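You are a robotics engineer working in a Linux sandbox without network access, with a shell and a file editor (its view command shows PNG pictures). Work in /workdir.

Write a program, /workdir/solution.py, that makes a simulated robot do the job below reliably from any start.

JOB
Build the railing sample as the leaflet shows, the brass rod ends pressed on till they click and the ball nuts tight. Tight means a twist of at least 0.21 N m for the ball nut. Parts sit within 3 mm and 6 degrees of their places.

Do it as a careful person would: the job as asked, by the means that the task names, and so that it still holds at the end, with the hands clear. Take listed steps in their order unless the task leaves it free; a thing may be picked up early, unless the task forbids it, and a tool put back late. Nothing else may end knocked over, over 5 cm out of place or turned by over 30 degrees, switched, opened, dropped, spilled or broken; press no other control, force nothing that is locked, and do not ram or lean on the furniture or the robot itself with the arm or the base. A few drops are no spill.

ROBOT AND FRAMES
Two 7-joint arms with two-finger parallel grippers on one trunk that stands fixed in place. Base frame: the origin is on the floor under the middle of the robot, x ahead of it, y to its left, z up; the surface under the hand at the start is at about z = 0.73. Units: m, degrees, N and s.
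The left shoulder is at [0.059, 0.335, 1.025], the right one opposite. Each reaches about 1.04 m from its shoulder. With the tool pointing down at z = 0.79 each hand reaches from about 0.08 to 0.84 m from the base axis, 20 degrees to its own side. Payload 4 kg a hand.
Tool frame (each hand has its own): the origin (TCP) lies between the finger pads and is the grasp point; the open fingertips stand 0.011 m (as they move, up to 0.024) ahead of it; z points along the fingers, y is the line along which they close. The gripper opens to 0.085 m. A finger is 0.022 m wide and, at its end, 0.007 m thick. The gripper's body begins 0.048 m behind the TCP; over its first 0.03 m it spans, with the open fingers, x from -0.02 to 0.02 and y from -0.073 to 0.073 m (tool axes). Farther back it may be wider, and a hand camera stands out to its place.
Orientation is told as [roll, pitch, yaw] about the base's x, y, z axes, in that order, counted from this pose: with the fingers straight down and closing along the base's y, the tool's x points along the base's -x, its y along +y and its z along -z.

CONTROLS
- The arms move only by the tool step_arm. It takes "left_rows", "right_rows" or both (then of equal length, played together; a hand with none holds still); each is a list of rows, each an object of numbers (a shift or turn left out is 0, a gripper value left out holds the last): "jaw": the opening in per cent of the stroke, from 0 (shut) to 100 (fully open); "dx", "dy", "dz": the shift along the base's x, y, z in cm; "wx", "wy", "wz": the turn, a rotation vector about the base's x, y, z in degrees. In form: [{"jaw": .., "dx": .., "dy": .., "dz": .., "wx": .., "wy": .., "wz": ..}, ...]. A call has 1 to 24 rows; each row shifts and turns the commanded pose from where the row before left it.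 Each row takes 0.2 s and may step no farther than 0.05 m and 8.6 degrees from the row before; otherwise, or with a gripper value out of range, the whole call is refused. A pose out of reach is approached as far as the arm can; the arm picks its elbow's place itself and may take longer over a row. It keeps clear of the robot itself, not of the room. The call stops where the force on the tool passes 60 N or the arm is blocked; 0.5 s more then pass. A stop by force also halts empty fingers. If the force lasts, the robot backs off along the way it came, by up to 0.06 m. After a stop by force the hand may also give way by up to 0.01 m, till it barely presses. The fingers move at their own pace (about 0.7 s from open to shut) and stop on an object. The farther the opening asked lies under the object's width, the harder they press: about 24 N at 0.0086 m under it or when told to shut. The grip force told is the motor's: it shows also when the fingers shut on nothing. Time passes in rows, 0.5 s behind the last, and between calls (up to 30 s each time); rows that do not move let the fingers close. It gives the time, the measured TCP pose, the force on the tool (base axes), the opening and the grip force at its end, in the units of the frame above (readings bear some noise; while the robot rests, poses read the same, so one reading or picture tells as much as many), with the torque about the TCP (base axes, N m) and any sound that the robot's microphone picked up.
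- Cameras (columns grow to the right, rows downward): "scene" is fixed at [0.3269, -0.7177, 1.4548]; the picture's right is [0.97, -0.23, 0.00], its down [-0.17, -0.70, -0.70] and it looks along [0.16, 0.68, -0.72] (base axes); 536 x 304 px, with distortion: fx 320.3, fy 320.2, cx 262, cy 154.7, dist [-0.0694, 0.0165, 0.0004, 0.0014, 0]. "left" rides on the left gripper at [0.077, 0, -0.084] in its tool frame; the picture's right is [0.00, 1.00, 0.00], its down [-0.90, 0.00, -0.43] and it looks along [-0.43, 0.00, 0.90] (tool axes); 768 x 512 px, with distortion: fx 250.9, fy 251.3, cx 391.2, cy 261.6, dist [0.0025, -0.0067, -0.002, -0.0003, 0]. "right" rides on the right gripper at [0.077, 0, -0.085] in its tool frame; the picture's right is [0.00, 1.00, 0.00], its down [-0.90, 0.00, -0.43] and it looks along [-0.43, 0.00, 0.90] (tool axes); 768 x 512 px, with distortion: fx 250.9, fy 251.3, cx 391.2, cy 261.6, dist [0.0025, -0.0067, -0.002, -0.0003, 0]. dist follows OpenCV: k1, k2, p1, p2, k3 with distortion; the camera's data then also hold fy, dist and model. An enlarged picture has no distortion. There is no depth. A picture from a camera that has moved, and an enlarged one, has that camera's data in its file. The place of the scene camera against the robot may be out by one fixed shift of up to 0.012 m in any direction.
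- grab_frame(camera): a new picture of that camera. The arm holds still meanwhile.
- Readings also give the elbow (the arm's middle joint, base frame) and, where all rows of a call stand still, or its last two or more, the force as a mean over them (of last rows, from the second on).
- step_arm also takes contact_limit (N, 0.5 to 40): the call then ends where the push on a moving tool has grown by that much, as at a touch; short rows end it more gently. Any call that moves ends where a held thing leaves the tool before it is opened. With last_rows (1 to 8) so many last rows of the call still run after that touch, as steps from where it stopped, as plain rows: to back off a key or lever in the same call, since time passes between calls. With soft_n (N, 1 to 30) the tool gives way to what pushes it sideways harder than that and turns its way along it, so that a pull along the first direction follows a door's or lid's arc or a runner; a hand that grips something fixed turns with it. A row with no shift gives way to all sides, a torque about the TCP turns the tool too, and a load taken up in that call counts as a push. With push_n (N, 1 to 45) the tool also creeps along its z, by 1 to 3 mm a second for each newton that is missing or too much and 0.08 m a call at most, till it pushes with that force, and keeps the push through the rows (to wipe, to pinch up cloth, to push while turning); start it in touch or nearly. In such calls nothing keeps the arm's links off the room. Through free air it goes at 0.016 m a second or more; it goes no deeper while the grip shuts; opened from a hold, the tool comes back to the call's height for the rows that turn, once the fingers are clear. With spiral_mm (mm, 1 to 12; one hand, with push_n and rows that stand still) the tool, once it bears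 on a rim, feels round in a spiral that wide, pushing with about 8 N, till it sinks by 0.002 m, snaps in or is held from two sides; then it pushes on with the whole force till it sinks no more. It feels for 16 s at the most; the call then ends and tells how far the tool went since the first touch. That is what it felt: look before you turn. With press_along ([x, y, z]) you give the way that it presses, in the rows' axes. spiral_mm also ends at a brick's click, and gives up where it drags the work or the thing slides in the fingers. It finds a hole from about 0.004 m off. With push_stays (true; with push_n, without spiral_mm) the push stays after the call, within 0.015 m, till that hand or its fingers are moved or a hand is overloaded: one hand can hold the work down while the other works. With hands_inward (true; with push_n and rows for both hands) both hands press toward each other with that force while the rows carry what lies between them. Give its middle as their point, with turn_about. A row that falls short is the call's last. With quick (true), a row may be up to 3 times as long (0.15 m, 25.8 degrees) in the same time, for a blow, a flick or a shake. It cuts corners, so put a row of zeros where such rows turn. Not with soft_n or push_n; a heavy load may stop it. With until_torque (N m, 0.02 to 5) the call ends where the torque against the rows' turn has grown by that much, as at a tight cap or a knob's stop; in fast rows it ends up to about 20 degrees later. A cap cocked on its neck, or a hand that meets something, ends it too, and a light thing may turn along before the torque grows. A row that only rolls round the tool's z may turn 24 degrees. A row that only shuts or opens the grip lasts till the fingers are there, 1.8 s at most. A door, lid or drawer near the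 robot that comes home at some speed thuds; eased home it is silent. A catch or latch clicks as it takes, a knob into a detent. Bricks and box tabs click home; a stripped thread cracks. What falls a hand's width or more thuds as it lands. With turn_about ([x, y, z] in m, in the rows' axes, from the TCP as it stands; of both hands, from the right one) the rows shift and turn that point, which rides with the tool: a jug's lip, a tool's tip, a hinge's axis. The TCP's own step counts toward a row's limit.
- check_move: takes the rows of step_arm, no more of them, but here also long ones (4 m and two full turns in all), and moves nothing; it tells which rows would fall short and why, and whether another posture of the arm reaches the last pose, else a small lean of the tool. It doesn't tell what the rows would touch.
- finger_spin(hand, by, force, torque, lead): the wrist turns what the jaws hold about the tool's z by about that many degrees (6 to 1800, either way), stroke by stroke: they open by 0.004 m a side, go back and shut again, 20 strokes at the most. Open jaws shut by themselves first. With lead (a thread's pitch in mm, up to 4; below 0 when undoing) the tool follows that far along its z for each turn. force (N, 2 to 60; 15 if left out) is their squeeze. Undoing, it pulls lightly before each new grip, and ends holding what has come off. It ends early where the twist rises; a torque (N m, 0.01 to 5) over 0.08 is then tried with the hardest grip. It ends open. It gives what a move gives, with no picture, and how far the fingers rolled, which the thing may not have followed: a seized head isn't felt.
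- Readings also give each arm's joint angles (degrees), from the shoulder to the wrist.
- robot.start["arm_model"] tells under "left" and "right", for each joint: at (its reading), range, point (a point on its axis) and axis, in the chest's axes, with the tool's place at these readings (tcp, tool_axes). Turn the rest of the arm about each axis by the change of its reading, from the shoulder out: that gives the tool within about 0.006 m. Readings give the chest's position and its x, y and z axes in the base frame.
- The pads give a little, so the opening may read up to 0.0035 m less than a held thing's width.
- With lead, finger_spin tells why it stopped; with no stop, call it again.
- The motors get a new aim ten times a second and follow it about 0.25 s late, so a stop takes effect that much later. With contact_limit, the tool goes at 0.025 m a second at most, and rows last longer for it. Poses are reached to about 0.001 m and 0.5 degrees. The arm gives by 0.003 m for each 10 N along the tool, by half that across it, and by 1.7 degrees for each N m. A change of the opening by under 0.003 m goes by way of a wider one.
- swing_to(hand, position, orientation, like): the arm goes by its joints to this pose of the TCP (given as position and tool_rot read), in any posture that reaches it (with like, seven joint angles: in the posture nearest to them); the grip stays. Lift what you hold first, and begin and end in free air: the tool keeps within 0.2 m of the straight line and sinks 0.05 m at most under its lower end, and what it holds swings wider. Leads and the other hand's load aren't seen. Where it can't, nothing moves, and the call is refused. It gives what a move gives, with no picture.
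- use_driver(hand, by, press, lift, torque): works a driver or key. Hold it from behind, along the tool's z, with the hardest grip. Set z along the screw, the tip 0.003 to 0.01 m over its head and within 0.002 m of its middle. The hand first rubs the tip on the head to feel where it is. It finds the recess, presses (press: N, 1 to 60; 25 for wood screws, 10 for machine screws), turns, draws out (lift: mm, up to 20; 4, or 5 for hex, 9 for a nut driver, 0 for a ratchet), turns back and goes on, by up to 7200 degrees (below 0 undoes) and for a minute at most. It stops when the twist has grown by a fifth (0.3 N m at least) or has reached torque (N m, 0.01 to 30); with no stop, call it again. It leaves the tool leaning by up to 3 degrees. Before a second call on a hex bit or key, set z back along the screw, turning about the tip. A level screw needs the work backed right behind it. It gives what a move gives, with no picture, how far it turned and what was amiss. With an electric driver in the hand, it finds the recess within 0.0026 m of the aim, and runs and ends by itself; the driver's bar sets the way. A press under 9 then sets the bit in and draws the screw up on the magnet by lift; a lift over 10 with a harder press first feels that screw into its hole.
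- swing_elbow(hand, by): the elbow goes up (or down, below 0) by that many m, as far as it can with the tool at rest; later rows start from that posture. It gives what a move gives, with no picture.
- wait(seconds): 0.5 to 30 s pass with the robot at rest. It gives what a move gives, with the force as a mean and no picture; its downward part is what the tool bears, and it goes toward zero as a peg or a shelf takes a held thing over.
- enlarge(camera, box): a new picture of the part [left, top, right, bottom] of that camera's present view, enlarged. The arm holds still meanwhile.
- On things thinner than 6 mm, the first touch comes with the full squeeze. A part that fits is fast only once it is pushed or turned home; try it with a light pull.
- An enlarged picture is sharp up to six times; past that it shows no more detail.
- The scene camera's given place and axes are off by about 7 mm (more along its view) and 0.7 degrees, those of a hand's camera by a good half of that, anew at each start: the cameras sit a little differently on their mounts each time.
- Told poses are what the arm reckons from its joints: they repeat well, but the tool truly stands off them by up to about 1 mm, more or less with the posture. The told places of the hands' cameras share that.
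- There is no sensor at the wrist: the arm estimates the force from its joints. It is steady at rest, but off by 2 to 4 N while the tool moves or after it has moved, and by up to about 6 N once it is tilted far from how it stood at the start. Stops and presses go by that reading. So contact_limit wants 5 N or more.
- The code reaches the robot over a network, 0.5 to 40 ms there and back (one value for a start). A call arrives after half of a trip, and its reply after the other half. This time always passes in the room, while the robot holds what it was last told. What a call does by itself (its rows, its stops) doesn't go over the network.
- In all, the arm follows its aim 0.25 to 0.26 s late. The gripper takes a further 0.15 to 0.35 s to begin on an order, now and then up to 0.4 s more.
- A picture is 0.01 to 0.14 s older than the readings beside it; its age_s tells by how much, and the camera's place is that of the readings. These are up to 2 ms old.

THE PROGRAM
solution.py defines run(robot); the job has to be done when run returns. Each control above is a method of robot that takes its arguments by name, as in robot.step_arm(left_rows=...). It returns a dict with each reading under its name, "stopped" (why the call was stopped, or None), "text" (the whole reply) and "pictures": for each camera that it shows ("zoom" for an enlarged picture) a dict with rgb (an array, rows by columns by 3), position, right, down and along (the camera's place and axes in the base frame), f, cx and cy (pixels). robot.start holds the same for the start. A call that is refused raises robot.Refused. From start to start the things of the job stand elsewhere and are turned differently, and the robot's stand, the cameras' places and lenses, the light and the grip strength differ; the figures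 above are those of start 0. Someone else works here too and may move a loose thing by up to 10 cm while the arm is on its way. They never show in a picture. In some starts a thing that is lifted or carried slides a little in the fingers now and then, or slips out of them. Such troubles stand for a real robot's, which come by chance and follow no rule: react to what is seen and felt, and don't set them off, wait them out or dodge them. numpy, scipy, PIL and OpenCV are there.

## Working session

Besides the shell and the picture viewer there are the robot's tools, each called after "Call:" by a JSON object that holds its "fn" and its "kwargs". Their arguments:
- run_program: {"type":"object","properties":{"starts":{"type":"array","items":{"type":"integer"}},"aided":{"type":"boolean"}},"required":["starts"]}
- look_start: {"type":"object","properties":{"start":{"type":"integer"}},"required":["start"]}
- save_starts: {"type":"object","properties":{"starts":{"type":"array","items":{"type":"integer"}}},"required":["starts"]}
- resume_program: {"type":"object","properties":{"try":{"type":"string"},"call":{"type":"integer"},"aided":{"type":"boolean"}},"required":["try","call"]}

Start 0 reads:
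t: 0.0
left_position: [0.4317, 0.1586, 1.0592]
left_tool_rot: [0.0, 0.0, 0.0]
left_wrist_force: [0.0, 0.0, 0.0]
left_wrist_torque: [0.0, 0.0, 0.0]
left_opening: 0.0851
left_grasp_force: 0.0
left_joint angles: [-6.6, 18.9, -43.3, 86.7, 13.1, 79.6, 142.4]
left_elbow: [0.1908, 0.3518, 1.4241]
right_position: [0.4668, -0.2794, 1.0241]
right_tool_rot: [0.1, 0.1, 0.0]
right_wrist_force: [0.0, 0.0, 0.0]
right_wrist_torque: [0.0, 0.0, 0.0]
right_opening: 0.0851
right_grasp_force: 0.0
right_joint angles: [-40.4, 38.7, -83.3, 91.1, 38.5, 85.0, 134.9]
right_elbow: [0.2499, -0.506, 1.3571]
chest position: [-0.0, -0.0001, 1.0247]
chest axes: [[1.0, 0.0004, 0.0], [-0.0004, 1.0, 0.0], [0.0, 0.0, 1.0]]
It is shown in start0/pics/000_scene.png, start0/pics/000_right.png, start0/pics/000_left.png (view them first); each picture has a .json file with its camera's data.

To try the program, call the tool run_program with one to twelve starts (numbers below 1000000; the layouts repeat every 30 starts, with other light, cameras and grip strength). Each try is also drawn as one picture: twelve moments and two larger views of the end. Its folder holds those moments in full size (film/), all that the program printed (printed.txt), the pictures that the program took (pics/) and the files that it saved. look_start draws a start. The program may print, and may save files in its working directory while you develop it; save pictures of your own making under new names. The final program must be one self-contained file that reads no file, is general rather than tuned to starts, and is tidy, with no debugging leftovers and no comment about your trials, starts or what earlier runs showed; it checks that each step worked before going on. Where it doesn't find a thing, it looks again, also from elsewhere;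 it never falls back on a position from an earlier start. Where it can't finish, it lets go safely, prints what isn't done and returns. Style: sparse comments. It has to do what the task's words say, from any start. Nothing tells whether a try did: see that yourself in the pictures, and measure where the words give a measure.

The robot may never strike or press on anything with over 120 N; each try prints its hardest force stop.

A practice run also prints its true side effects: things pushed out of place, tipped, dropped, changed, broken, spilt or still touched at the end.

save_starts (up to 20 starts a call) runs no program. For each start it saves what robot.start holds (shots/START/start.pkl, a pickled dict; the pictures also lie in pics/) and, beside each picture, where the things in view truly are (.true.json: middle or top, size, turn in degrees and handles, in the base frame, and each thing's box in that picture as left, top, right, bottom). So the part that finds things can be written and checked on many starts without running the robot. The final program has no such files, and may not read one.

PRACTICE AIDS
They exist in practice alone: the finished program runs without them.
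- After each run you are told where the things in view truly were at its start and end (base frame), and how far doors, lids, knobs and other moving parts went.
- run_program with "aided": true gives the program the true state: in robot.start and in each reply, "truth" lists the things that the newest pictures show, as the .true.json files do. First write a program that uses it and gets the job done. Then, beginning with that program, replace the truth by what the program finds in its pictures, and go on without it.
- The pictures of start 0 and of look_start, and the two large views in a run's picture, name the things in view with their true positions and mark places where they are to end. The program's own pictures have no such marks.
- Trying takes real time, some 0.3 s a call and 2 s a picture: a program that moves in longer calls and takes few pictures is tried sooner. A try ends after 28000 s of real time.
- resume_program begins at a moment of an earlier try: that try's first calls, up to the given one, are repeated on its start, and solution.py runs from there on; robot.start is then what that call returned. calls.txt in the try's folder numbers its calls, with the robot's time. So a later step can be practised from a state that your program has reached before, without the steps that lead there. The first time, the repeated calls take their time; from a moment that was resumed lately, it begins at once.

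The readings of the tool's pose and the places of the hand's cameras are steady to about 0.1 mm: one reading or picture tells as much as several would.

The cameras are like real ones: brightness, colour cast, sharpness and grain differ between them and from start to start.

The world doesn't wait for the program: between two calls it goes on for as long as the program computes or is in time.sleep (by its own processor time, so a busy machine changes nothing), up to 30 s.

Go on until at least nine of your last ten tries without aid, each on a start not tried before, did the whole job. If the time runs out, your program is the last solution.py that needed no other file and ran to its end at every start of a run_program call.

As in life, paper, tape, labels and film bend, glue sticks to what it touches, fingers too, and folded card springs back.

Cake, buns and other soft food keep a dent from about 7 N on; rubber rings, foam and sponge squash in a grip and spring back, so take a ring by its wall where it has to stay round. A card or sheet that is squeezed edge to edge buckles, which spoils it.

```bash
cd /workdir; ls -laR . | head -50; cat start0/pics/*.json; nproc; free -g; python3 -V; python3 -c "import cv2, scipy, numpy; print(cv2.__version__, scipy.__version__, numpy.__version__)"; pip list 2>/dev/null
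```

```text
.:
total 16
drwxr-xr-x  4 agent agent 4096 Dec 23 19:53 .
drwxr-xr-x 22 root  root  4096 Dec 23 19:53 ..
drwxr-xr-x  2 agent agent 4096 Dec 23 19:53 pics
drwxr-xr-x  3 agent agent 4096 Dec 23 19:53 start0

./pics:
total 8
drwxr-xr-x 2 agent agent 4096 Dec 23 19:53 .
drwxr-xr-x 4 agent agent 4096 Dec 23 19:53 ..

./start0:
total 12
drwxr-xr-x 3 agent agent 4096 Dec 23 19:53 .
drwxr-xr-x 4 agent agent 4096 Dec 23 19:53 ..
drwxr-xr-x 2 agent agent 4096 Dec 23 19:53 pics

./start0/pics:
total 1300
drwxr-xr-x 2 agent agent   4096 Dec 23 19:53 .
drwxr-xr-x 3 agent agent   4096 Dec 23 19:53 ..
-rw-r--r-- 1 agent agent    273 Jan  1  1970 000_left.json
-rw-r--r-- 1 agent agent 528110 Jan  1  1970 000_left.png
-rw-r--r-- 1 agent agent    275 Jan  1  1970 000_right.json
-rw-r--r-- 1 agent agent 539013 Jan  1  1970 000_right.png
-rw-r--r-- 1 agent agent    276 Jan  1  1970 000_scene.json
-rw-r--r-- 1 agent agent 237956 Jan  1  1970 000_scene.png
{"position": [0.3546, 0.1585, 1.1439], "right": [-0.0006, 1.0, 0.0005], "down": [0.9028, 0.0003, 0.4302], "along": [0.4302, 0.0007, -0.9028], "f": 250.9, "cx": 391.2, "cy": 261.6, "fy": 251.3, "dist": [0.0025, -0.0067, -0.002, -0.0003, 0], "model": "radial", "age_s": 0.02}{"position": [0.3893, -0.2797, 1.1092], "right": [0.0003, 1.0, 0.0019], "down": [0.9036, -0.0011, 0.4283], "along": [0.4283, 0.0016, -0.9036], "f": 250.9, "cx": 391.2, "cy": 261.6, "fy": 251.3, "dist": [0.0025, -0.0067, -0.002, -0.0003, 0], "model": "radial", "age_s": 0.048}{"position": [0.3269, -0.7177, 1.4548], "right": [0.9733, -0.2297, 0.0], "down": [-0.1651, -0.6997, -0.6951], "along": [0.1597, 0.6765, -0.7189], "f": 320.3, "cx": 262.0, "cy": 154.7, "fy": 320.2, "dist": [-0.0694, 0.0165, 0.0004, 0.0014, 0], "model": "radial", "age_s": 0.07}2
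               total        used        free      shared  buff/cache   available
Mem:               3           0           3           0           0           3
Swap:              0           0           0
Python 3.13.15
4.12.0 1.16.1 2.3.5
```

View /workdir/start0/pics/000_scene.png

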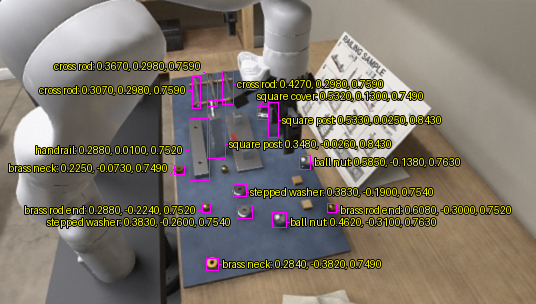

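View /workdir/start0/pics/000_right.png

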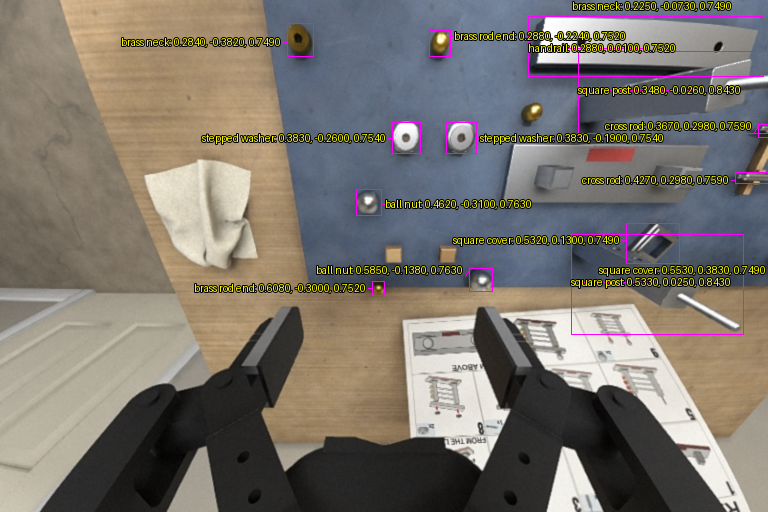

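View /workdir/start0/pics/000_left.png

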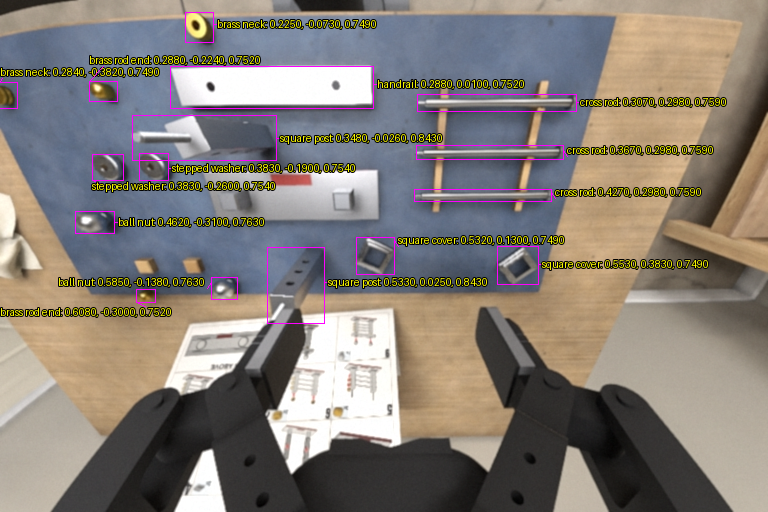

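Call:
{"fn": "save_starts", "kwargs": {"starts": [0,1,2,3,4,5,6,7,8,9]}}

```text
shots/0: start.pkl, pics/000_scene.true.json, pics/000_right.true.json, pics/000_left.true.json
shots/1: start.pkl, pics/000_scene.true.json, pics/000_right.true.json, pics/000_left.true.json
shots/2: start.pkl, pics/000_scene.true.json, pics/000_right.true.json, pics/000_left.true.json
shots/3: start.pkl, pics/000_scene.true.json, pics/000_right.true.json, pics/000_left.true.json
shots/4: start.pkl, pics/000_scene.true.json, pics/000_right.true.json, pics/000_left.true.json
shots/5: start.pkl, pics/000_scene.true.json, pics/000_right.true.json, pics/000_left.true.json
shots/6: start.pkl, pics/000_scene.true.json, pics/000_right.true.json, pics/000_left.true.json
shots/7: start.pkl, pics/000_scene.true.json, pics/000_right.true.json, pics/000_left.true.json
shots/8: start.pkl, pics/000_scene.true.json, pics/000_right.true.json, pics/000_left.true.json
shots/9: start.pkl, pics/000_scene.true.json, pics/000_right.true.json, pics/000_left.true.json
```

Call:
{"fn": "look_start", "kwargs": {"start": 1}}

```text
t: 0.0
left_position: [0.437, 0.1437, 1.092]
left_tool_rot: [0.0, 0.0, 0.1]
left_wrist_force: [0.0, 0.0, 0.0]
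left_wrist_torque: [0.0, 0.0, 0.0]
left_opening: 0.0853
left_grasp_force: 0.1
left_joint angles: [2.3, 17.9, -33.7, 79.8, 9.9, 85.3, 144.4]
left_elbow: [0.186, 0.3309, 1.426]
right_position: [0.4235, -0.1789, 1.0978]
right_tool_rot: [0.0, 0.0, 0.0]
right_wrist_force: [0.0, 0.0, 0.0]
right_wrist_torque: [0.0, 0.0, 0.0]
right_opening: 0.0853
right_grasp_force: 0.1
right_joint angles: [-13.0, 16.3, -47.9, 83.4, 12.1, 85.6, 145.4]
right_elbow: [0.1689, -0.363, 1.43]
chest position: [-0.0001, -0.0002, 1.0247]
chest axes: [[1.0, 0.0004, 0.0], [-0.0004, 1.0, 0.0], [0.0, 0.0, 1.0]]
pictures: runs/002_start1/pics/000_scene.png, runs/002_start1/pics/000_right.png, runs/002_start1/pics/000_left.png
```

```bash
cd /workdir; cat shots/0/pics/000_scene.true.json; echo; cat shots/0/pics/000_left.true.json; echo; python3 -c "
import pickle
d=pickle.load(open('shots/0/start.pkl','rb'))
for k,v in d.items():
    if k=='pictures':
        for c,p in v.items(): print(c,{a:(b if a!='rgb' else b.shape) for a,b in p.items()})
    else: print(repr(k),':',v)
"
```

```text
{"time_s": 0.0, "things": [{"name": "square post", "centre": [0.348, -0.026, 0.843], "size": [0.03, 0.03, 0.202], "yaw": 15.0, "tilt": 0, "foot_top_z": [0.742, 0.944], "box": [207, 100, 225, 158]}, {"name": "square cover", "centre": [0.532, 0.13, 0.749], "size": [0.052, 0.052, 0.014], "yaw": -117.0, "tilt": 0, "foot_top_z": [0.742, 0.756], "box": [257, 106, 268, 119]}, {"name": "brass neck", "centre": [0.284, -0.382, 0.749], "size": [0.025, 0.025, 0.014], "yaw": -96.0, "tilt": 0, "foot_top_z": [0.742, 0.756], "box": [206, 258, 218, 270]}, {"name": "stepped washer", "centre": [0.383, -0.19, 0.754], "size": [0.036, 0.036, 0.009], "yaw": -90.0, "tilt": 0, "foot_top_z": [0.75, 0.759], "box": [233, 184, 246, 196]}, {"name": "square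 post", "centre": [0.533, 0.025, 0.843], "size": [0.03, 0.03, 0.202], "yaw": 174.0, "tilt": 0, "foot_top_z": [0.742, 0.944], "box": [268, 102, 278, 137]}, {"name": "square cover", "centre": [0.553, 0.383, 0.749], "size": [0.052, 0.052, 0.014], "yaw": 132.0, "tilt": 0, "foot_top_z": [0.742, 0.756]}, {"name": "brass neck", "centre": [0.225, -0.073, 0.749], "size": [0.025, 0.025, 0.014], "yaw": -98.0, "tilt": 0, "foot_top_z": [0.742, 0.756], "box": [174, 165, 184, 174]}, {"name": "stepped washer", "centre": [0.383, -0.26, 0.754], "size": [0.036, 0.036, 0.009], "yaw": -90.0, "tilt": 0, "foot_top_z": [0.75, 0.759], "box": [237, 205, 252, 218]}, {"name": "handrail", "centre": [0.288, 0.01, 0.752], "size": [0.25, 0.04, 0.02], "yaw": -90.0, "tilt": 0, "foot_top_z": [0.742, 0.762], "box": [189, 118, 209, 180]}, {"name": "cross rod", "centre": [0.307, 0.298, 0.759], "size": [0.018, 0.018, 0.205], "yaw": 0.0, "tilt": 90, "foot_top_z": [0.749, 0.769], "box": [192, 76, 200, 108]}, {"name": "cross rod", "centre": [0.367, 0.298, 0.759], "size": [0.018, 0.018, 0.205], "yaw": 0.0, "tilt": 90, "foot_top_z": [0.749, 0.769], "box": [207, 73, 217, 106]}, {"name": "cross rod", "centre": [0.427, 0.298, 0.759], "size": [0.018, 0.018, 0.205], "yaw": 0.0, "tilt": 90, "foot_top_z": [0.749, 0.769], "box": [222, 71, 233, 104]}, {"name": "ball nut", "centre": [0.585, -0.138, 0.763], "size": [0.034, 0.034, 0.042], "yaw": 171.0, "tilt": 0, "foot_top_z": [0.742, 0.784], "box": [299, 155, 310, 169]}, {"name": "ball nut", "centre": [0.462, -0.31, 0.763], "size": [0.034, 0.034, 0.042], "yaw": -136.0, "tilt": 0, "foot_top_z": [0.742, 0.784], "box": [272, 212, 286, 227]}, {"name": "brass rod end", "centre": [0.288, -0.224, 0.752], "size": [0.02, 0.02, 0.021], "yaw": 14.0, "tilt": 0, "foot_top_z": [0.742, 0.763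], "box": [202, 203, 210, 212]}, {"name": "brass rod end", "centre": [0.608, -0.3, 0.752], "size": [0.02, 0.02, 0.021], "yaw": -60.0, "tilt": 0, "foot_top_z": [0.742, 0.763], "box": [327, 203, 336, 212]}]}
{"time_s": 0.0, "things": [{"name": "square post", "centre": [0.348, -0.026, 0.843], "size": [0.03, 0.03, 0.202], "yaw": 15.0, "tilt": 0, "foot_top_z": [0.742, 0.944], "box": [132, 115, 276, 160]}, {"name": "square cover", "centre": [0.532, 0.13, 0.749], "size": [0.052, 0.052, 0.014], "yaw": -117.0, "tilt": 0, "foot_top_z": [0.742, 0.756], "box": [356, 237, 394, 274]}, {"name": "brass neck", "centre": [0.284, -0.382, 0.749], "size": [0.025, 0.025, 0.014], "yaw": -96.0, "tilt": 0, "foot_top_z": [0.742, 0.756], "box": [-13, 82, 17, 108]}, {"name": "stepped washer", "centre": [0.383, -0.19, 0.754], "size": [0.036, 0.036, 0.009], "yaw": -90.0, "tilt": 0, "foot_top_z": [0.75, 0.759], "box": [139, 153, 168, 180]}, {"name": "square post", "centre": [0.533, 0.025, 0.843], "size": [0.03, 0.03, 0.202], "yaw": 174.0, "tilt": 0, "foot_top_z": [0.742, 0.944], "box": [267, 247, 324, 323]}, {"name": "square cover", "centre": [0.553, 0.383, 0.749], "size": [0.052, 0.052, 0.014], "yaw": 132.0, "tilt": 0, "foot_top_z": [0.742, 0.756], "box": [497, 246, 538, 284]}, {"name": "brass neck", "centre": [0.225, -0.073, 0.749], "size": [0.025, 0.025, 0.014], "yaw": -98.0, "tilt": 0, "foot_top_z": [0.742, 0.756], "box": [185, 12, 213, 42]}, {"name": "stepped washer", "centre": [0.383, -0.26, 0.754], "size": [0.036, 0.036, 0.009], "yaw": -90.0, "tilt": 0, "foot_top_z": [0.75, 0.759], "box": [92, 154, 123, 180]}, {"name": "handrail", "centre": [0.288, 0.01, 0.752], "size": [0.25, 0.04, 0.02], "yaw": -90.0, "tilt": 0, "foot_top_z": [0.742, 0.762], "box": [170, 66, 373, 108]}, {"name": "cross rod",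 "centre": [0.307, 0.298, 0.759], "size": [0.018, 0.018, 0.205], "yaw": 0.0, "tilt": 90, "foot_top_z": [0.749, 0.769], "box": [417, 94, 576, 111]}, {"name": "cross rod", "centre": [0.367, 0.298, 0.759], "size": [0.018, 0.018, 0.205], "yaw": 0.0, "tilt": 90, "foot_top_z": [0.749, 0.769], "box": [416, 145, 563, 159]}, {"name": "cross rod", "centre": [0.427, 0.298, 0.759], "size": [0.018, 0.018, 0.205], "yaw": 0.0, "tilt": 90, "foot_top_z": [0.749, 0.769], "box": [414, 189, 551, 201]}, {"name": "ball nut", "centre": [0.585, -0.138, 0.763], "size": [0.034, 0.034, 0.042], "yaw": 171.0, "tilt": 0, "foot_top_z": [0.742, 0.784], "box": [211, 277, 237, 299]}, {"name": "ball nut", "centre": [0.462, -0.31, 0.763], "size": [0.034, 0.034, 0.042], "yaw": -136.0, "tilt": 0, "foot_top_z": [0.742, 0.784], "box": [75, 211, 114, 233]}, {"name": "brass rod end", "centre": [0.288, -0.224, 0.752], "size": [0.02, 0.02, 0.021], "yaw": 14.0, "tilt": 0, "foot_top_z": [0.742, 0.763], "box": [89, 81, 117, 101]}, {"name": "brass rod end", "centre": [0.608, -0.3, 0.752], "size": [0.02, 0.02, 0.021], "yaw": -60.0, "tilt": 0, "foot_top_z": [0.742, 0.763], "box": [136, 289, 155, 302]}]}
'stopped' : None
'text' : t: 0.0
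left_position: [0.4317, 0.1586, 1.0592]
left_tool_rot: [0.0, 0.0, 0.0]
left_wrist_force: [0.0, 0.0, 0.0]
left_wrist_torque: [0.0, 0.0, 0.0]
left_opening: 0.0851
left_grasp_force: 0.0
left_joint angles: [-6.6, 18.9, -43.3, 86.7, 13.1, 79.6, 142.4]
left_elbow: [0.1908, 0.3518, 1.4241]
right_position: [0.4668, -0.2794, 1.0241]
right_tool_rot: [0.1, 0.1, 0.0]
right_wrist_force: [0.0, 0.0, 0.0]
right_wrist_torque: [0.0, 0.0, 0.0]
right_opening: 0.0851
right_grasp_force: 0.0
right_joint angles: [-40.4, 38.7, -83.3, 91.1, 38.5, 85.0, 134.9]
right_elbow: [0.2499, -0.506, 1.3571]
chest position: [-0.0, -0.0001, 1.0247]
chest axes: [[1.0, 0.0004, 0.0], [-0.0004, 1.0, 0.0], [0.0, 0.0, 1.0]]
't' : 0.0
'left_position' : [0.4317, 0.1586, 1.0592]
'left_tool_rot' : [0.0, 0.0, 0.0]
'left_wrist_force' : [0.0, 0.0, 0.0]
'left_wrist_torque' : [0.0, 0.0, 0.0]
'left_opening' : 0.0851
'left_grasp_force' : 0.0
'left_joint angles' : [-6.6, 18.9, -43.3, 86.7, 13.1, 79.6, 142.4]
'left_elbow' : [0.1908, 0.3518, 1.4241]
'right_position' : [0.4668, -0.2794, 1.0241]
'right_tool_rot' : [0.1, 0.1, 0.0]
'right_wrist_force' : [0.0, 0.0, 0.0]
'right_wrist_torque' : [0.0, 0.0, 0.0]
'right_opening' : 0.0851
'right_grasp_force' : 0.0
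'right_joint angles' : [-40.4, 38.7, -83.3, 91.1, 38.5, 85.0, 134.9]
'right_elbow' : [0.2499, -0.506, 1.3571]
'chest position' : [-0.0, -0.0001, 1.0247]
'chest axes' : [[1.0, 0.0004, 0.0], [-0.0004, 1.0, 0.0], [0.0, 0.0, 1.0]]
scene {'position': array([ 0.3269, -0.7177,  1.4548]), 'right': array([ 0.9733, -0.2297,  0.    ]), 'down': array([-0.1651, -0.6997, -0.6951]), 'along': array([ 0.1597,  0.6765, -0.7189]), 'f': 320.3, 'cx': 262.0, 'cy': 154.7, 'fy': 320.2, 'dist': array([-0.0694,  0.0165,  0.0004,  0.0014,  0.    ]), 'model': 'radial', 'age_s': 0.07, 'rgb': (304, 536, 3)}
right {'position': array([ 0.3893, -0.2797,  1.1092]), 'right': array([3.0e-04, 1.0e+00, 1.9e-03]), 'down': array([ 0.9036, -0.0011,  0.4283]), 'along': array([ 0.4283,  0.0016, -0.9036]), 'f': 250.9, 'cx': 391.2, 'cy': 261.6, 'fy': 251.3, 'dist': array([ 0.0025, -0.0067, -0.002 , -0.0003,  0.    ]), 'model': 'radial', 'age_s': 0.048, 'rgb': (512, 768, 3)}
left {'position': array([0.3546, 0.1585, 1.1439]), 'right': array([-6.e-04,  1.e+00,  5.e-04]), 'down': array([9.028e-01, 3.000e-04, 4.302e-01]), 'along': array([ 4.302e-01,  7.000e-04, -9.028e-01]), 'f': 250.9, 'cx': 391.2, 'cy': 261.6, 'fy': 251.3, 'dist': array([ 0.0025, -0.0067, -0.002 , -0.0003,  0.    ]), 'model': 'radial', 'age_s': 0.02, 'rgb': (512, 768, 3)}
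'arm_model' : {'left': {'at': [-6.55, 18.93, -43.32, 86.69, 13.11, 79.58, 142.38], 'range': [[-175.0, 175.0], [-126.0, 126.0], [-175.0, 175.0], [2.0, 145.0], [-175.0, 175.0], [-117.0, 117.0], [-175.0, 175.0]], 'point': [[0.06, 0.33, -0.1284], [0.0594, 0.3353, 0.0], [0.1265, 0.3495, 0.199], [0.1907, 0.3522, 0.3994], [0.3495, 0.222, 0.3631], [0.432, 0.1584, 0.344], [0.4319, 0.1583, 0.1765]], 'axis': [[0.0, 0.0, -1.0], [-0.1141, 0.9935, 0.0], [0.3223, 0.037, 0.9459], [0.5617, 0.7968, -0.2225], [0.7793, -0.5999, -0.181], [0.6101, 0.7924, 0.0005], [0.0003, 0.0004, -1.0]], 'slides': [False, False, False, False, False, False, False], 'tcp': [0.432, 0.1583, 0.0345], 'tool_axes': [[-1.0, -0.0004, -0.0003], [-0.0004, 1.0, 0.0004], [0.0003, 0.0004, -1.0]]}, 'right': {'at': [-40.39, 38.72, -83.34, 91.08, 38.45, 85.0, 134.87], 'range': [[-175.0, 175.0], [-126.0, 126.0], [-175.0, 175.0], [2.0, 145.0], [-175.0, 175.0], [-117.0, 117.0], [-175.0, 175.0]], 'point': [[0.06, -0.33, -0.1284], [0.0565, -0.3341, 0.0], [0.1526, -0.4242, 0.1641], [0.2495, -0.5057, 0.3323], [0.3929, -0.3549, 0.318], [0.4672, -0.2801, 0.3088], [0.4669, -0.2797, 0.1413]], 'axis': [[0.0, 0.0, 1.0], [0.648, 0.7616, 0.0], [-0.4764, 0.4053, -0.7803], [-0.5152, 0.5905, 0.6212], [-0.7034, -0.7054, 0.0872], [-0.708, 0.7062, 0.0022], [0.0016, -0.0015, 1.0]], 'slides': [False, False, False, False, False, False, False], 'tcp': [0.4666, -0.2795, -0.0007], 'tool_axes': [[-1.0, 0.0009, 0.0016], [0.0009, 1.0, 0.0015], [-0.0016, 0.0015, -1.0]]}}
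```

View /workdir/runs/002_start1/pics/000_left.png

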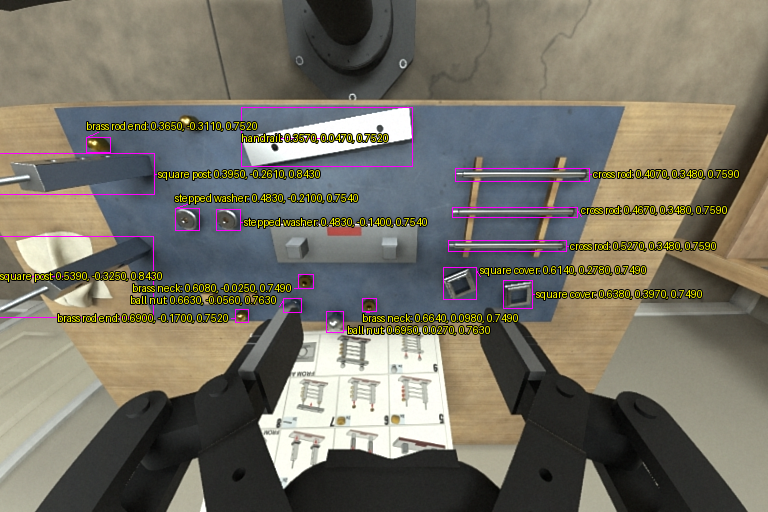

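View /workdir/runs/002_start1/pics/000_scene.png

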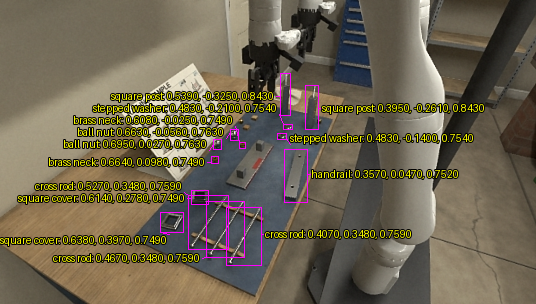

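```bash
cd /workdir; cat > solution.py <<'EOF'
import numpy as np, cv2
def save(n, p):
    cv2.imwrite(n + '.png', p['rgb'][:, :, ::-1])
def run(robot):
    r = robot.enlarge(camera='scene', box=[320, 20, 440, 190])
    print(r['text']); print({k: v for k, v in r['pictures']['zoom'].items() if k != 'rgb'}, r['pictures']['zoom']['rgb'].shape)
    r = robot.step_arm(right_rows=[dict(dy=-1.5, dz=1)] * 8, left_rows=[dict(dy=0, dz=0)] * 8)
    print(r['text']); print(list(r['pictures']))
    # left: turn so the camera faces the leaflet
    r = robot.step_arm(left_rows=[dict(dx=1.3, dy=-1.6, dz=0.0, wy=-1.5)] * 16)
    print(r['text'])
    r = robot.grab_frame(camera='left')
    print(r['text'])
    for box in ([200, 100, 580, 353], [200,200,580,453]):
        r = robot.enlarge(camera='left', box=box)
        print({k: v for k, v in r['pictures']['zoom'].items() if k != 'rgb'}, r['pictures']['zoom']['rgb'].shape)
EOF
python3 - <<'EOF'
import json,glob
for s in range(10):
    T={}
    for c in ['scene','left','right']:
        for t in json.load(open(f'/workdir/shots/{s}/pics/000_{c}.true.json'))['things']:
            T[(t['name'],tuple(t['centre']))]=t
    print('start',s, len(T))
    for k in sorted(T): 
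        t=T[k]; print('  ',t['name'],t['centre'],t['size'],t['yaw'],t['tilt'],t['foot_top_z'])
EOF
```

```text
start 0 16
   ball nut [0.462, -0.31, 0.763] [0.034, 0.034, 0.042] -136.0 0 [0.742, 0.784]
   ball nut [0.585, -0.138, 0.763] [0.034, 0.034, 0.042] 171.0 0 [0.742, 0.784]
   brass neck [0.225, -0.073, 0.749] [0.025, 0.025, 0.014] -98.0 0 [0.742, 0.756]
   brass neck [0.284, -0.382, 0.749] [0.025, 0.025, 0.014] -96.0 0 [0.742, 0.756]
   brass rod end [0.288, -0.224, 0.752] [0.02, 0.02, 0.021] 14.0 0 [0.742, 0.763]
   brass rod end [0.608, -0.3, 0.752] [0.02, 0.02, 0.021] -60.0 0 [0.742, 0.763]
   cross rod [0.307, 0.298, 0.759] [0.018, 0.018, 0.205] 0.0 90 [0.749, 0.769]
   cross rod [0.367, 0.298, 0.759] [0.018, 0.018, 0.205] 0.0 90 [0.749, 0.769]
   cross rod [0.427, 0.298, 0.759] [0.018, 0.018, 0.205] 0.0 90 [0.749, 0.769]
   handrail [0.288, 0.01, 0.752] [0.25, 0.04, 0.02] -90.0 0 [0.742, 0.762]
   square cover [0.532, 0.13, 0.749] [0.052, 0.052, 0.014] -117.0 0 [0.742, 0.756]
   square cover [0.553, 0.383, 0.749] [0.052, 0.052, 0.014] 132.0 0 [0.742, 0.756]
   square post [0.348, -0.026, 0.843] [0.03, 0.03, 0.202] 15.0 0 [0.742, 0.944]
   square post [0.533, 0.025, 0.843] [0.03, 0.03, 0.202] 174.0 0 [0.742, 0.944]
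   stepped washer [0.383, -0.26, 0.754] [0.036, 0.036, 0.009] -90.0 0 [0.75, 0.759]
   stepped washer [0.383, -0.19, 0.754] [0.036, 0.036, 0.009] -90.0 0 [0.75, 0.759]
start 1 16
   ball nut [0.663, -0.056, 0.763] [0.034, 0.034, 0.042] -116.0 0 [0.742, 0.784]
   ball nut [0.695, 0.027, 0.763] [0.034, 0.034, 0.042] -59.0 0 [0.742, 0.784]
   brass neck [0.608, -0.025, 0.749] [0.025, 0.025, 0.014] -26.0 0 [0.742, 0.756]
   brass neck [0.664, 0.098, 0.749] [0.025, 0.025, 0.014] 0.0 0 [0.742, 0.756]
   brass rod end [0.365, -0.311, 0.752] [0.02, 0.02, 0.021] -109.0 0 [0.742, 0.763]
   brass rod end [0.69, -0.17, 0.752] [0.02, 0.02, 0.021] -77.0 0 [0.742, 0.763]
   cross rod [0.407, 0.348, 0.759] [0.018, 0.018, 0.205] 0.0 90 [0.749, 0.769]
   cross rod [0.467, 0.348, 0.759] [0.018, 0.018, 0.205] 0.0 90 [0.749, 0.769]
   cross rod [0.527, 0.348, 0.759] [0.018, 0.018, 0.205] 0.0 90 [0.749, 0.769]
   handrail [0.357, 0.047, 0.752] [0.25, 0.04, 0.02] 99.0 0 [0.742, 0.762]
   square cover [0.614, 0.278, 0.749] [0.052, 0.052, 0.014] -64.0 0 [0.742, 0.756]
   square cover [0.638, 0.397, 0.749] [0.052, 0.052, 0.014] 100.0 0 [0.742, 0.756]
   square post [0.395, -0.261, 0.843] [0.03, 0.03, 0.202] -6.0 0 [0.742, 0.944]
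   square post [0.539, -0.325, 0.843] [0.03, 0.03, 0.202] 37.0 0 [0.742, 0.944]
   stepped washer [0.483, -0.21, 0.754] [0.036, 0.036, 0.009] -90.0 0 [0.75, 0.759]
   stepped washer [0.483, -0.14, 0.754] [0.036, 0.036, 0.009] -90.0 0 [0.75, 0.759]
start 2 16
   ball nut [0.524, -0.369, 0.763] [0.034, 0.034, 0.042] -158.0 0 [0.742, 0.784]
   ball nut [0.722, -0.378, 0.763] [0.034, 0.034, 0.042] -103.0 0 [0.742, 0.784]
   brass neck [0.392, -0.383, 0.749] [0.025, 0.025, 0.014] 126.0 0 [0.742, 0.756]
   brass neck [0.693, 0.043, 0.749] [0.025, 0.025, 0.014] 100.0 0 [0.742, 0.756]
   brass rod end [0.59, -0.291, 0.752] [0.02, 0.02, 0.021] -164.0 0 [0.742, 0.763]
   brass rod end [0.699, -0.042, 0.752] [0.02, 0.02, 0.021] 50.0 0 [0.742, 0.763]
   cross rod [0.457, 0.298, 0.759] [0.018, 0.018, 0.205] 0.0 90 [0.749, 0.769]
   cross rod [0.517, 0.298, 0.759] [0.018, 0.018, 0.205] 0.0 90 [0.749, 0.769]
   cross rod [0.577, 0.298, 0.759] [0.018, 0.018, 0.205] 0.0 90 [0.749, 0.769]
   handrail [0.438, 0.01, 0.752] [0.25, 0.04, 0.02] -90.0 0 [0.742, 0.762]
   square cover [0.698, 0.178, 0.749] [0.052, 0.052, 0.014] -102.0 0 [0.742, 0.756]
   square cover [0.711, 0.401, 0.749] [0.052, 0.052, 0.014] -139.0 0 [0.742, 0.756]
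   square post [0.66, -0.257, 0.843] [0.03, 0.03, 0.202] -117.0 0 [0.742, 0.944]
   square post [0.732, -0.093, 0.843] [0.03, 0.03, 0.202] 46.0 0 [0.742, 0.944]
   stepped washer [0.533, -0.26, 0.754] [0.036, 0.036, 0.009] -90.0 0 [0.75, 0.759]
   stepped washer [0.533, -0.19, 0.754] [0.036, 0.036, 0.009] -90.0 0 [0.75, 0.759]
start 3 16
   ball nut [0.352, -0.36, 0.763] [0.034, 0.034, 0.042] 12.0 0 [0.742, 0.784]
   ball nut [0.573, -0.066, 0.763] [0.034, 0.034, 0.042] 102.0 0 [0.742, 0.784]
   brass neck [0.581, -0.284, 0.749] [0.025, 0.025, 0.014] 87.0 0 [0.742, 0.756]
   brass neck [0.624, -0.181, 0.749] [0.025, 0.025, 0.014] -106.0 0 [0.742, 0.756]
   brass rod end [0.431, -0.356, 0.752] [0.02, 0.02, 0.021] -174.0 0 [0.742, 0.763]
   brass rod end [0.545, -0.22, 0.752] [0.02, 0.02, 0.021] -173.0 0 [0.742, 0.763]
   cross rod [0.357, 0.348, 0.759] [0.018, 0.018, 0.205] 0.0 90 [0.749, 0.769]
   cross rod [0.417, 0.348, 0.759] [0.018, 0.018, 0.205] 0.0 90 [0.749, 0.769]
   cross rod [0.477, 0.348, 0.759] [0.018, 0.018, 0.205] 0.0 90 [0.749, 0.769]
   handrail [0.295, 0.245, 0.752] [0.25, 0.04, 0.02] 93.0 0 [0.742, 0.762]
   square cover [0.573, 0.174, 0.749] [0.052, 0.052, 0.014] -38.0 0 [0.742, 0.756]
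   square cover [0.617, 0.328, 0.749] [0.052, 0.052, 0.014] 178.0 0 [0.742, 0.756]
   square post [0.343, -0.239, 0.843] [0.03, 0.03, 0.202] -150.0 0 [0.742, 0.944]
   square post [0.501, -0.524, 0.747] [0.03, 0.03, 0.202] 180.0 91 [0.731, 0.763]
   stepped washer [0.433, -0.21, 0.754] [0.036, 0.036, 0.009] -90.0 0 [0.75, 0.759]
   stepped washer [0.433, -0.14, 0.754] [0.036, 0.036, 0.009] -90.0 0 [0.75, 0.759]
start 4 16
   ball nut [0.236, -0.246, 0.763] [0.034, 0.034, 0.042] 149.0 0 [0.742, 0.784]
   ball nut [0.712, -0.307, 0.745] [0.034, 0.034, 0.042] 79.0 77 [0.717, 0.772]
   brass neck [0.226, -0.196, 0.749] [0.025, 0.025, 0.014] -77.0 0 [0.742, 0.756]
   brass neck [0.504, -0.067, 0.749] [0.025, 0.025, 0.014] -95.0 0 [0.742, 0.756]
   brass rod end [0.441, -0.419, 0.752] [0.02, 0.02, 0.021] 122.0 0 [0.742, 0.763]
   brass rod end [0.47, -0.232, 0.752] [0.02, 0.02, 0.021] -109.0 0 [0.742, 0.763]
   cross rod [0.307, 0.297, 0.759] [0.018, 0.018, 0.205] 0.0 90 [0.749, 0.769]
   cross rod [0.367, 0.297, 0.759] [0.018, 0.018, 0.205] 0.0 90 [0.749, 0.769]
   cross rod [0.427, 0.297, 0.759] [0.018, 0.018, 0.205] 0.0 90 [0.749, 0.769]
   handrail [0.301, 0.043, 0.752] [0.25, 0.04, 0.02] 111.0 0 [0.742, 0.762]
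   square cover [0.527, 0.126, 0.749] [0.052, 0.052, 0.014] 64.0 0 [0.742, 0.756]
   square cover [0.537, 0.038, 0.749] [0.052, 0.052, 0.014] -147.0 0 [0.742, 0.756]
   square post [0.379, -0.397, 0.843] [0.03, 0.03, 0.202] 114.0 0 [0.742, 0.944]
   square post [0.435, -0.325, 0.843] [0.03, 0.03, 0.202] -3.0 0 [0.742, 0.944]
   stepped washer [0.383, -0.26, 0.754] [0.036, 0.036, 0.009] -90.0 0 [0.75, 0.759]
   stepped washer [0.383, -0.19, 0.754] [0.036, 0.036, 0.009] -90.0 0 [0.75, 0.759]
start 5 16
   ball nut [0.363, -0.263, 0.763] [0.034, 0.034, 0.042] 84.0 0 [0.742, 0.784]
   ball nut [0.478, -0.287, 0.763] [0.034, 0.034, 0.042] -127.0 0 [0.742, 0.784]
   brass neck [0.619, -0.221, 0.749] [0.025, 0.025, 0.014] -87.0 0 [0.742, 0.756]
   brass neck [0.683, 0.074, 0.749] [0.025, 0.025, 0.014] 172.0 0 [0.742, 0.756]
   brass rod end [0.439, -0.188, 0.752] [0.02, 0.02, 0.021] 100.0 0 [0.742, 0.763]
   brass rod end [0.543, -0.306, 0.752] [0.02, 0.02, 0.021] -180.0 0 [0.742, 0.763]
   cross rod [0.407, 0.398, 0.759] [0.018, 0.018, 0.205] 0.0 90 [0.749, 0.769]
   cross rod [0.467, 0.398, 0.759] [0.018, 0.018, 0.205] 0.0 90 [0.749, 0.769]
   cross rod [0.527, 0.398, 0.759] [0.018, 0.018, 0.205] 0.0 90 [0.749, 0.769]
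   handrail [0.409, 0.149, 0.752] [0.25, 0.04, 0.02] -101.0 0 [0.742, 0.762]
   square cover [0.669, 0.328, 0.749] [0.052, 0.052, 0.014] -60.0 0 [0.742, 0.756]
   square cover [0.707, 0.446, 0.749] [0.052, 0.052, 0.014] -112.0 0 [0.742, 0.756]
   square post [0.705, -0.252, 0.843] [0.03, 0.03, 0.202] -47.0 0 [0.742, 0.944]
   square post [0.741, -0.166, 0.831] [0.03, 0.03, 0.202] -16.0 0 [0.73, 0.932]
   stepped washer [0.483, -0.16, 0.754] [0.036, 0.036, 0.009] -90.0 0 [0.75, 0.759]
   stepped washer [0.483, -0.09, 0.754] [0.036, 0.036, 0.009] -90.0 0 [0.75, 0.759]
start 6 16
   ball nut [0.66, 0.026, 0.763] [0.034, 0.034, 0.042] -5.0 0 [0.742, 0.784]
   ball nut [0.752, -0.266, 0.763] [0.034, 0.034, 0.042] 22.0 0 [0.742, 0.784]
   brass neck [0.656, -0.216, 0.749] [0.025, 0.025, 0.014] 164.0 0 [0.742, 0.756]
   brass neck [0.701, -0.33, 0.749] [0.025, 0.025, 0.014] 11.0 0 [0.742, 0.756]
   brass rod end [0.37, -0.108, 0.752] [0.02, 0.02, 0.021] -161.0 0 [0.742, 0.763]
   brass rod end [0.376, -0.308, 0.752] [0.02, 0.02, 0.021] 91.0 0 [0.742, 0.763]
   cross rod [0.457, 0.347, 0.759] [0.018, 0.018, 0.205] 0.0 90 [0.749, 0.769]
   cross rod [0.517, 0.347, 0.759] [0.018, 0.018, 0.205] 0.0 90 [0.749, 0.769]
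   cross rod [0.577, 0.347, 0.759] [0.018, 0.018, 0.205] 0.0 90 [0.749, 0.769]
   handrail [0.468, 0.004, 0.752] [0.25, 0.04, 0.02] 90.0 0 [0.742, 0.762]
   square cover [0.669, 0.318, 0.749] [0.052, 0.052, 0.014] -42.0 0 [0.742, 0.756]
   square cover [0.698, 0.166, 0.749] [0.052, 0.052, 0.014] 177.0 0 [0.742, 0.756]
   square post [0.47, -0.229, 0.843] [0.03, 0.03, 0.202] -54.0 0 [0.742, 0.944]
   square post [0.698, -0.076, 0.843] [0.03, 0.03, 0.202] 164.0 0 [0.742, 0.944]
   stepped washer [0.533, -0.21, 0.754] [0.036, 0.036, 0.009] -90.0 0 [0.75, 0.759]
   stepped washer [0.533, -0.14, 0.754] [0.036, 0.036, 0.009] -90.0 0 [0.75, 0.759]
start 7 16
   ball nut [0.334, -0.255, 0.763] [0.034, 0.034, 0.042] -61.0 0 [0.742, 0.784]
   ball nut [0.725, -0.232, 0.751] [0.034, 0.034, 0.042] 12.0 0 [0.73, 0.772]
   brass neck [0.353, -0.132, 0.749] [0.025, 0.025, 0.014] -173.0 0 [0.742, 0.756]
   brass neck [0.536, -0.257, 0.749] [0.025, 0.025, 0.014] 90.0 0 [0.742, 0.756]
   brass rod end [0.458, -0.004, 0.752] [0.02, 0.02, 0.021] -116.0 0 [0.742, 0.763]
   brass rod end [0.7, -0.127, 0.752] [0.02, 0.02, 0.021] -125.0 0 [0.742, 0.763]
   cross rod [0.407, 0.348, 0.759] [0.018, 0.018, 0.205] 0.0 90 [0.749, 0.769]
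   cross rod [0.467, 0.348, 0.759] [0.018, 0.018, 0.205] 0.0 90 [0.749, 0.769]
   cross rod [0.527, 0.348, 0.759] [0.018, 0.018, 0.205] 0.0 90 [0.749, 0.769]
   handrail [0.629, 0.063, 0.752] [0.25, 0.04, 0.02] 77.0 0 [0.742, 0.762]
   square cover [0.37, 0.174, 0.749] [0.052, 0.052, 0.014] -105.0 0 [0.742, 0.756]
   square cover [0.678, 0.421, 0.749] [0.052, 0.052, 0.014] -37.0 0 [0.742, 0.756]
   square post [0.418, -0.155, 0.843] [0.03, 0.03, 0.202] 170.0 0 [0.742, 0.944]
   square post [0.643, -0.335, 0.843] [0.03, 0.03, 0.202] -114.0 0 [0.742, 0.944]
   stepped washer [0.483, -0.21, 0.754] [0.036, 0.036, 0.009] -90.0 0 [0.75, 0.759]
   stepped washer [0.483, -0.14, 0.754] [0.036, 0.036, 0.009] -90.0 0 [0.75, 0.759]
start 8 16
   ball nut [0.225, -0.279, 0.763] [0.034, 0.034, 0.042] 75.0 0 [0.742, 0.784]
   ball nut [0.515, -0.317, 0.763] [0.034, 0.034, 0.042] -16.0 0 [0.742, 0.784]
   brass neck [0.279, -0.123, 0.749] [0.025, 0.025, 0.014] 175.0 0 [0.742, 0.756]
   brass neck [0.537, 0.118, 0.749] [0.025, 0.025, 0.014] 28.0 0 [0.742, 0.756]
   brass rod end [0.238, -0.138, 0.752] [0.02, 0.02, 0.021] 68.0 0 [0.742, 0.763]
   brass rod end [0.355, 0.118, 0.752] [0.02, 0.02, 0.021] 79.0 0 [0.742, 0.763]
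   cross rod [0.307, 0.347, 0.759] [0.018, 0.018, 0.205] 0.0 90 [0.749, 0.769]
   cross rod [0.367, 0.347, 0.759] [0.018, 0.018, 0.205] 0.0 90 [0.749, 0.769]
   cross rod [0.427, 0.347, 0.759] [0.018, 0.018, 0.205] 0.0 90 [0.749, 0.769]
   handrail [0.288, 0.06, 0.752] [0.25, 0.04, 0.02] -90.0 0 [0.742, 0.762]
   square cover [0.515, 0.46, 0.749] [0.052, 0.052, 0.014] 68.0 0 [0.742, 0.756]
   square cover [0.525, 0.376, 0.749] [0.052, 0.052, 0.014] -149.0 0 [0.742, 0.756]
   square post [0.231, -0.201, 0.843] [0.03, 0.03, 0.202] 60.0 0 [0.742, 0.944]
   square post [0.552, -0.055, 0.843] [0.03, 0.03, 0.202] -137.0 0 [0.742, 0.944]
   stepped washer [0.383, -0.21, 0.754] [0.036, 0.036, 0.009] -90.0 0 [0.75, 0.759]
   stepped washer [0.383, -0.14, 0.754] [0.036, 0.036, 0.009] -90.0 0 [0.75, 0.759]
start 9 16
   ball nut [0.375, -0.452, 0.763] [0.034, 0.034, 0.042] -94.0 0 [0.742, 0.784]
   ball nut [0.555, -0.395, 0.763] [0.034, 0.034, 0.042] 13.0 0 [0.742, 0.784]
   brass neck [0.454, -0.236, 0.749] [0.025, 0.025, 0.014] 35.0 0 [0.742, 0.756]
   brass neck [0.683, -0.409, 0.749] [0.025, 0.025, 0.014] -52.0 0 [0.742, 0.756]
   brass rod end [0.334, -0.395, 0.752] [0.02, 0.02, 0.021] 58.0 0 [0.742, 0.763]
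   brass rod end [0.439, -0.079, 0.752] [0.02, 0.02, 0.021] 74.0 0 [0.742, 0.763]
   cross rod [0.407, 0.197, 0.759] [0.018, 0.018, 0.205] 0.0 90 [0.749, 0.769]
   cross rod [0.467, 0.197, 0.759] [0.018, 0.018, 0.205] 0.0 90 [0.749, 0.769]
   cross rod [0.527, 0.197, 0.759] [0.018, 0.018, 0.205] 0.0 90 [0.749, 0.769]
   handrail [0.388, -0.09, 0.752] [0.25, 0.04, 0.02] -90.0 0 [0.742, 0.762]
   square cover [0.661, -0.083, 0.749] [0.052, 0.052, 0.014] 82.0 0 [0.742, 0.756]
   square cover [0.725, 0.224, 0.746] [0.052, 0.052, 0.014] -68.0 16 [0.73, 0.762]
   square post [0.432, -0.47, 0.843] [0.03, 0.03, 0.202] 179.0 0 [0.742, 0.944]
   square post [0.642, -0.205, 0.843] [0.03, 0.03, 0.202] -69.0 0 [0.742, 0.944]
   stepped washer [0.483, -0.36, 0.754] [0.036, 0.036, 0.009] -90.0 0 [0.75, 0.759]
   stepped washer [0.483, -0.29, 0.754] [0.036, 0.036, 0.009] -90.0 0 [0.75, 0.759]
```

Call:
{"fn": "run_program", "kwargs": {"starts": [0], "aided": true}}

```text
start 0: the program ran to its end; ended at 6 s after 6 calls; force stops 0; side effects: none; picture: runs/003_start0/film.png
truly, at the start (base frame, m): square post middle [0.348, -0.026, 0.843], turned 15.0 degrees; square cover middle [0.532, 0.13, 0.749], turned -117.0 degrees; brass neck middle [0.284, -0.382, 0.749], turned -96.0 degrees; stepped washer middle [0.383, -0.19, 0.754], turned -90.0 degrees; square post middle [0.533, 0.025, 0.843], turned 174.0 degrees; square cover middle [0.553, 0.383, 0.749], turned 132.0 degrees; brass neck middle [0.225, -0.073, 0.749], turned -98.0 degrees; stepped washer middle [0.383, -0.26, 0.754], turned -90.0 degrees; handrail middle [0.288, 0.01, 0.752], turned -90.0 degrees; cross rod middle [0.307, 0.298, 0.759], turned 0.0 degrees; cross rod middle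 [0.367, 0.298, 0.759], turned 0.0 degrees; cross rod middle [0.427, 0.298, 0.759], turned 0.0 degrees; ball nut middle [0.585, -0.138, 0.763], turned 171.0 degrees; ball nut middle [0.462, -0.31, 0.763], turned -136.0 degrees; brass rod end middle [0.288, -0.224, 0.752], turned 14.0 degrees; brass rod end middle [0.608, -0.3, 0.752], turned -60.0 degrees
truly, at the end (base frame, m): square post middle [0.348, -0.026, 0.843], turned 15.0 degrees; square cover middle [0.532, 0.13, 0.749], turned -117.0 degrees; brass neck middle [0.284, -0.382, 0.749], turned -96.0 degrees; stepped washer middle [0.383, -0.19, 0.754], turned -90.0 degrees; square post middle [0.533, 0.025, 0.843], turned 174.0 degrees; square cover middle [0.553, 0.383, 0.749], turned 132.0 degrees; brass neck middle [0.225, -0.073, 0.749], turned -98.0 degrees; stepped washer middle [0.383, -0.26, 0.754], turned -90.0 degrees; handrail middle [0.288, 0.01, 0.752], turned -90.0 degrees; cross rod middle [0.307, 0.298, 0.759], turned 0.0 degrees; cross rod middle [0.367, 0.298, 0.759], turned 0.0 degrees; cross rod middle [0.427, 0.298, 0.759], turned 0.0 degrees; ball nut middle [0.585, -0.138, 0.763], turned 171.0 degrees; ball nut middle [0.462, -0.31, 0.763], turned -136.0 degrees; brass rod end middle [0.288, -0.224, 0.752], turned 14.0 degrees; brass rod end middle [0.608, -0.3, 0.752], turned -60.0 degrees
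1.75 times; it has an f, cx and cy of its own
{'position': array([ 0.3269, -0.7177,  1.4548]), 'right': array([ 0.9733, -0.2297,  0.    ]), 'down': array([-0.1651, -0.6997, -0.6951]), 'along': array([ 0.1597,  0.6765, -0.7189]), 'f': 560.6, 'cx': 56.6, 'cy': 243.2, 'age_s': 0.063} (306, 536, 3)
t: 2.2
left_position: [0.4317, 0.1586, 1.0592]
left_tool_rot: [0.0, 0.0, 0.0]
left_wrist_force: [-1.3, -0.2, 0.5]
left_wrist_torque: [0.05, -0.24, -0.03]
left_opening: 0.0851
left_grasp_force: 0.1
left_joint angles: [-6.6, 18.9, -43.3, 86.7, 13.1, 79.6, 142.4]
left_elbow: [0.1908, 0.3518, 1.4241]
right_position: [0.4666, -0.4004, 1.1041]
right_tool_rot: [0.3, 0.0, 0.0]
right_wrist_force: [1.4, 0.1, -1.8]
right_wrist_torque: [-0.12, 0.2, -0.04]
right_opening: 0.0851
right_grasp_force: 0.0
right_joint angles: [-55.9, 37.6, -89.4, 78.4, 37.9, 98.7, 153.4]
right_elbow: [0.1919, -0.5448, 1.362]
left joints allow a turn about the tool's z of: [80.0, -330.0]
right joints allow a turn about the tool's z of: [360.0, -40.0]
chest position: [-0.0, -0.0001, 1.0247]
chest axes: [[1.0, 0.0, 0.0], [0.0, 1.0, 0.0], [0.0, 0.0, 1.0]]
[]
t: 5.9
left_position: [0.6394, -0.098, 1.0591]
left_tool_rot: [0.0, -24.0, 0.1]
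left_wrist_force: [-2.0, 1.4, -0.7]
left_wrist_torque: [-0.21, -0.26, 0.06]
left_opening: 0.0851
left_grasp_force: 0.0
left_joint angles: [35.0, 50.2, -30.1, 35.3, 41.8, 83.0, 128.0]
left_elbow: [0.327, 0.1509, 1.2961]
right_position: [0.4666, -0.3995, 1.1043]
right_tool_rot: [0.1, 0.1, 0.0]
right_wrist_force: [-0.2, 0.8, -0.4]
right_wrist_torque: [-0.09, -0.13, -0.01]
right_opening: 0.0851
right_grasp_force: 0.0
right_joint angles: [-55.7, 37.6, -89.3, 78.5, 37.9, 98.7, 153.3]
right_elbow: [0.1921, -0.544, 1.362]
left joints allow a turn about the tool's z of: [50.0, -320.0]
chest position: [0.0001, -0.0001, 1.0247]
chest axes: [[1.0, 0.0, -0.0001], [0.0, 1.0, 0.0], [0.0001, 0.0, 1.0]]
taken
{'position': array([ 0.5345, -0.098 ,  1.1051]), 'right': array([-1.4e-03,  1.0e+00, -7.0e-04]), 'down': array([0.6498, 0.0015, 0.7601]), 'along': array([ 7.601e-01,  7.000e-04, -6.498e-01]), 'f': 505.6, 'cx': 386.1, 'cy': 325.7, 'age_s': 0.047} (512, 768, 3)
{'position': array([ 0.5346, -0.098 ,  1.1051]), 'right': array([-0.0012,  1.    , -0.001 ]), 'down': array([0.6494, 0.0016, 0.7604]), 'along': array([ 7.604e-01,  3.000e-04, -6.494e-01]), 'f': 502.3, 'cx': 385.9, 'cy': 123.6, 'age_s': 0.02} (512, 768, 3)
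```

```bash
cd /workdir; ls -R runs/003_start0; cat runs/003_start0/calls.txt
```

```text
runs/003_start0:
calls.txt
film
film.png
pics
printed.txt
solution.py

runs/003_start0/film:
00_0s.png
01_0s.png
02_0s.png
03_6s.png
04_6s.png
05_6s.png
06_6s.png
07_6s.png
08_6s.png
09_6s.png
10_6s.png
11_6s.png

runs/003_start0/pics:
000_left.json
000_left.png
000_right.json
000_right.png
000_scene.json
000_scene.png
001_zoom.json
001_zoom.png
005_left.json
005_left.png
006_zoom.json
006_zoom.png
007_zoom.json
007_zoom.png
1 0.1 s enlarge
2 2.2 s step_arm
3 5.9 s step_arm
4 5.9 s grab_frame
5 5.9 s enlarge
6 6.0 s enlarge
```

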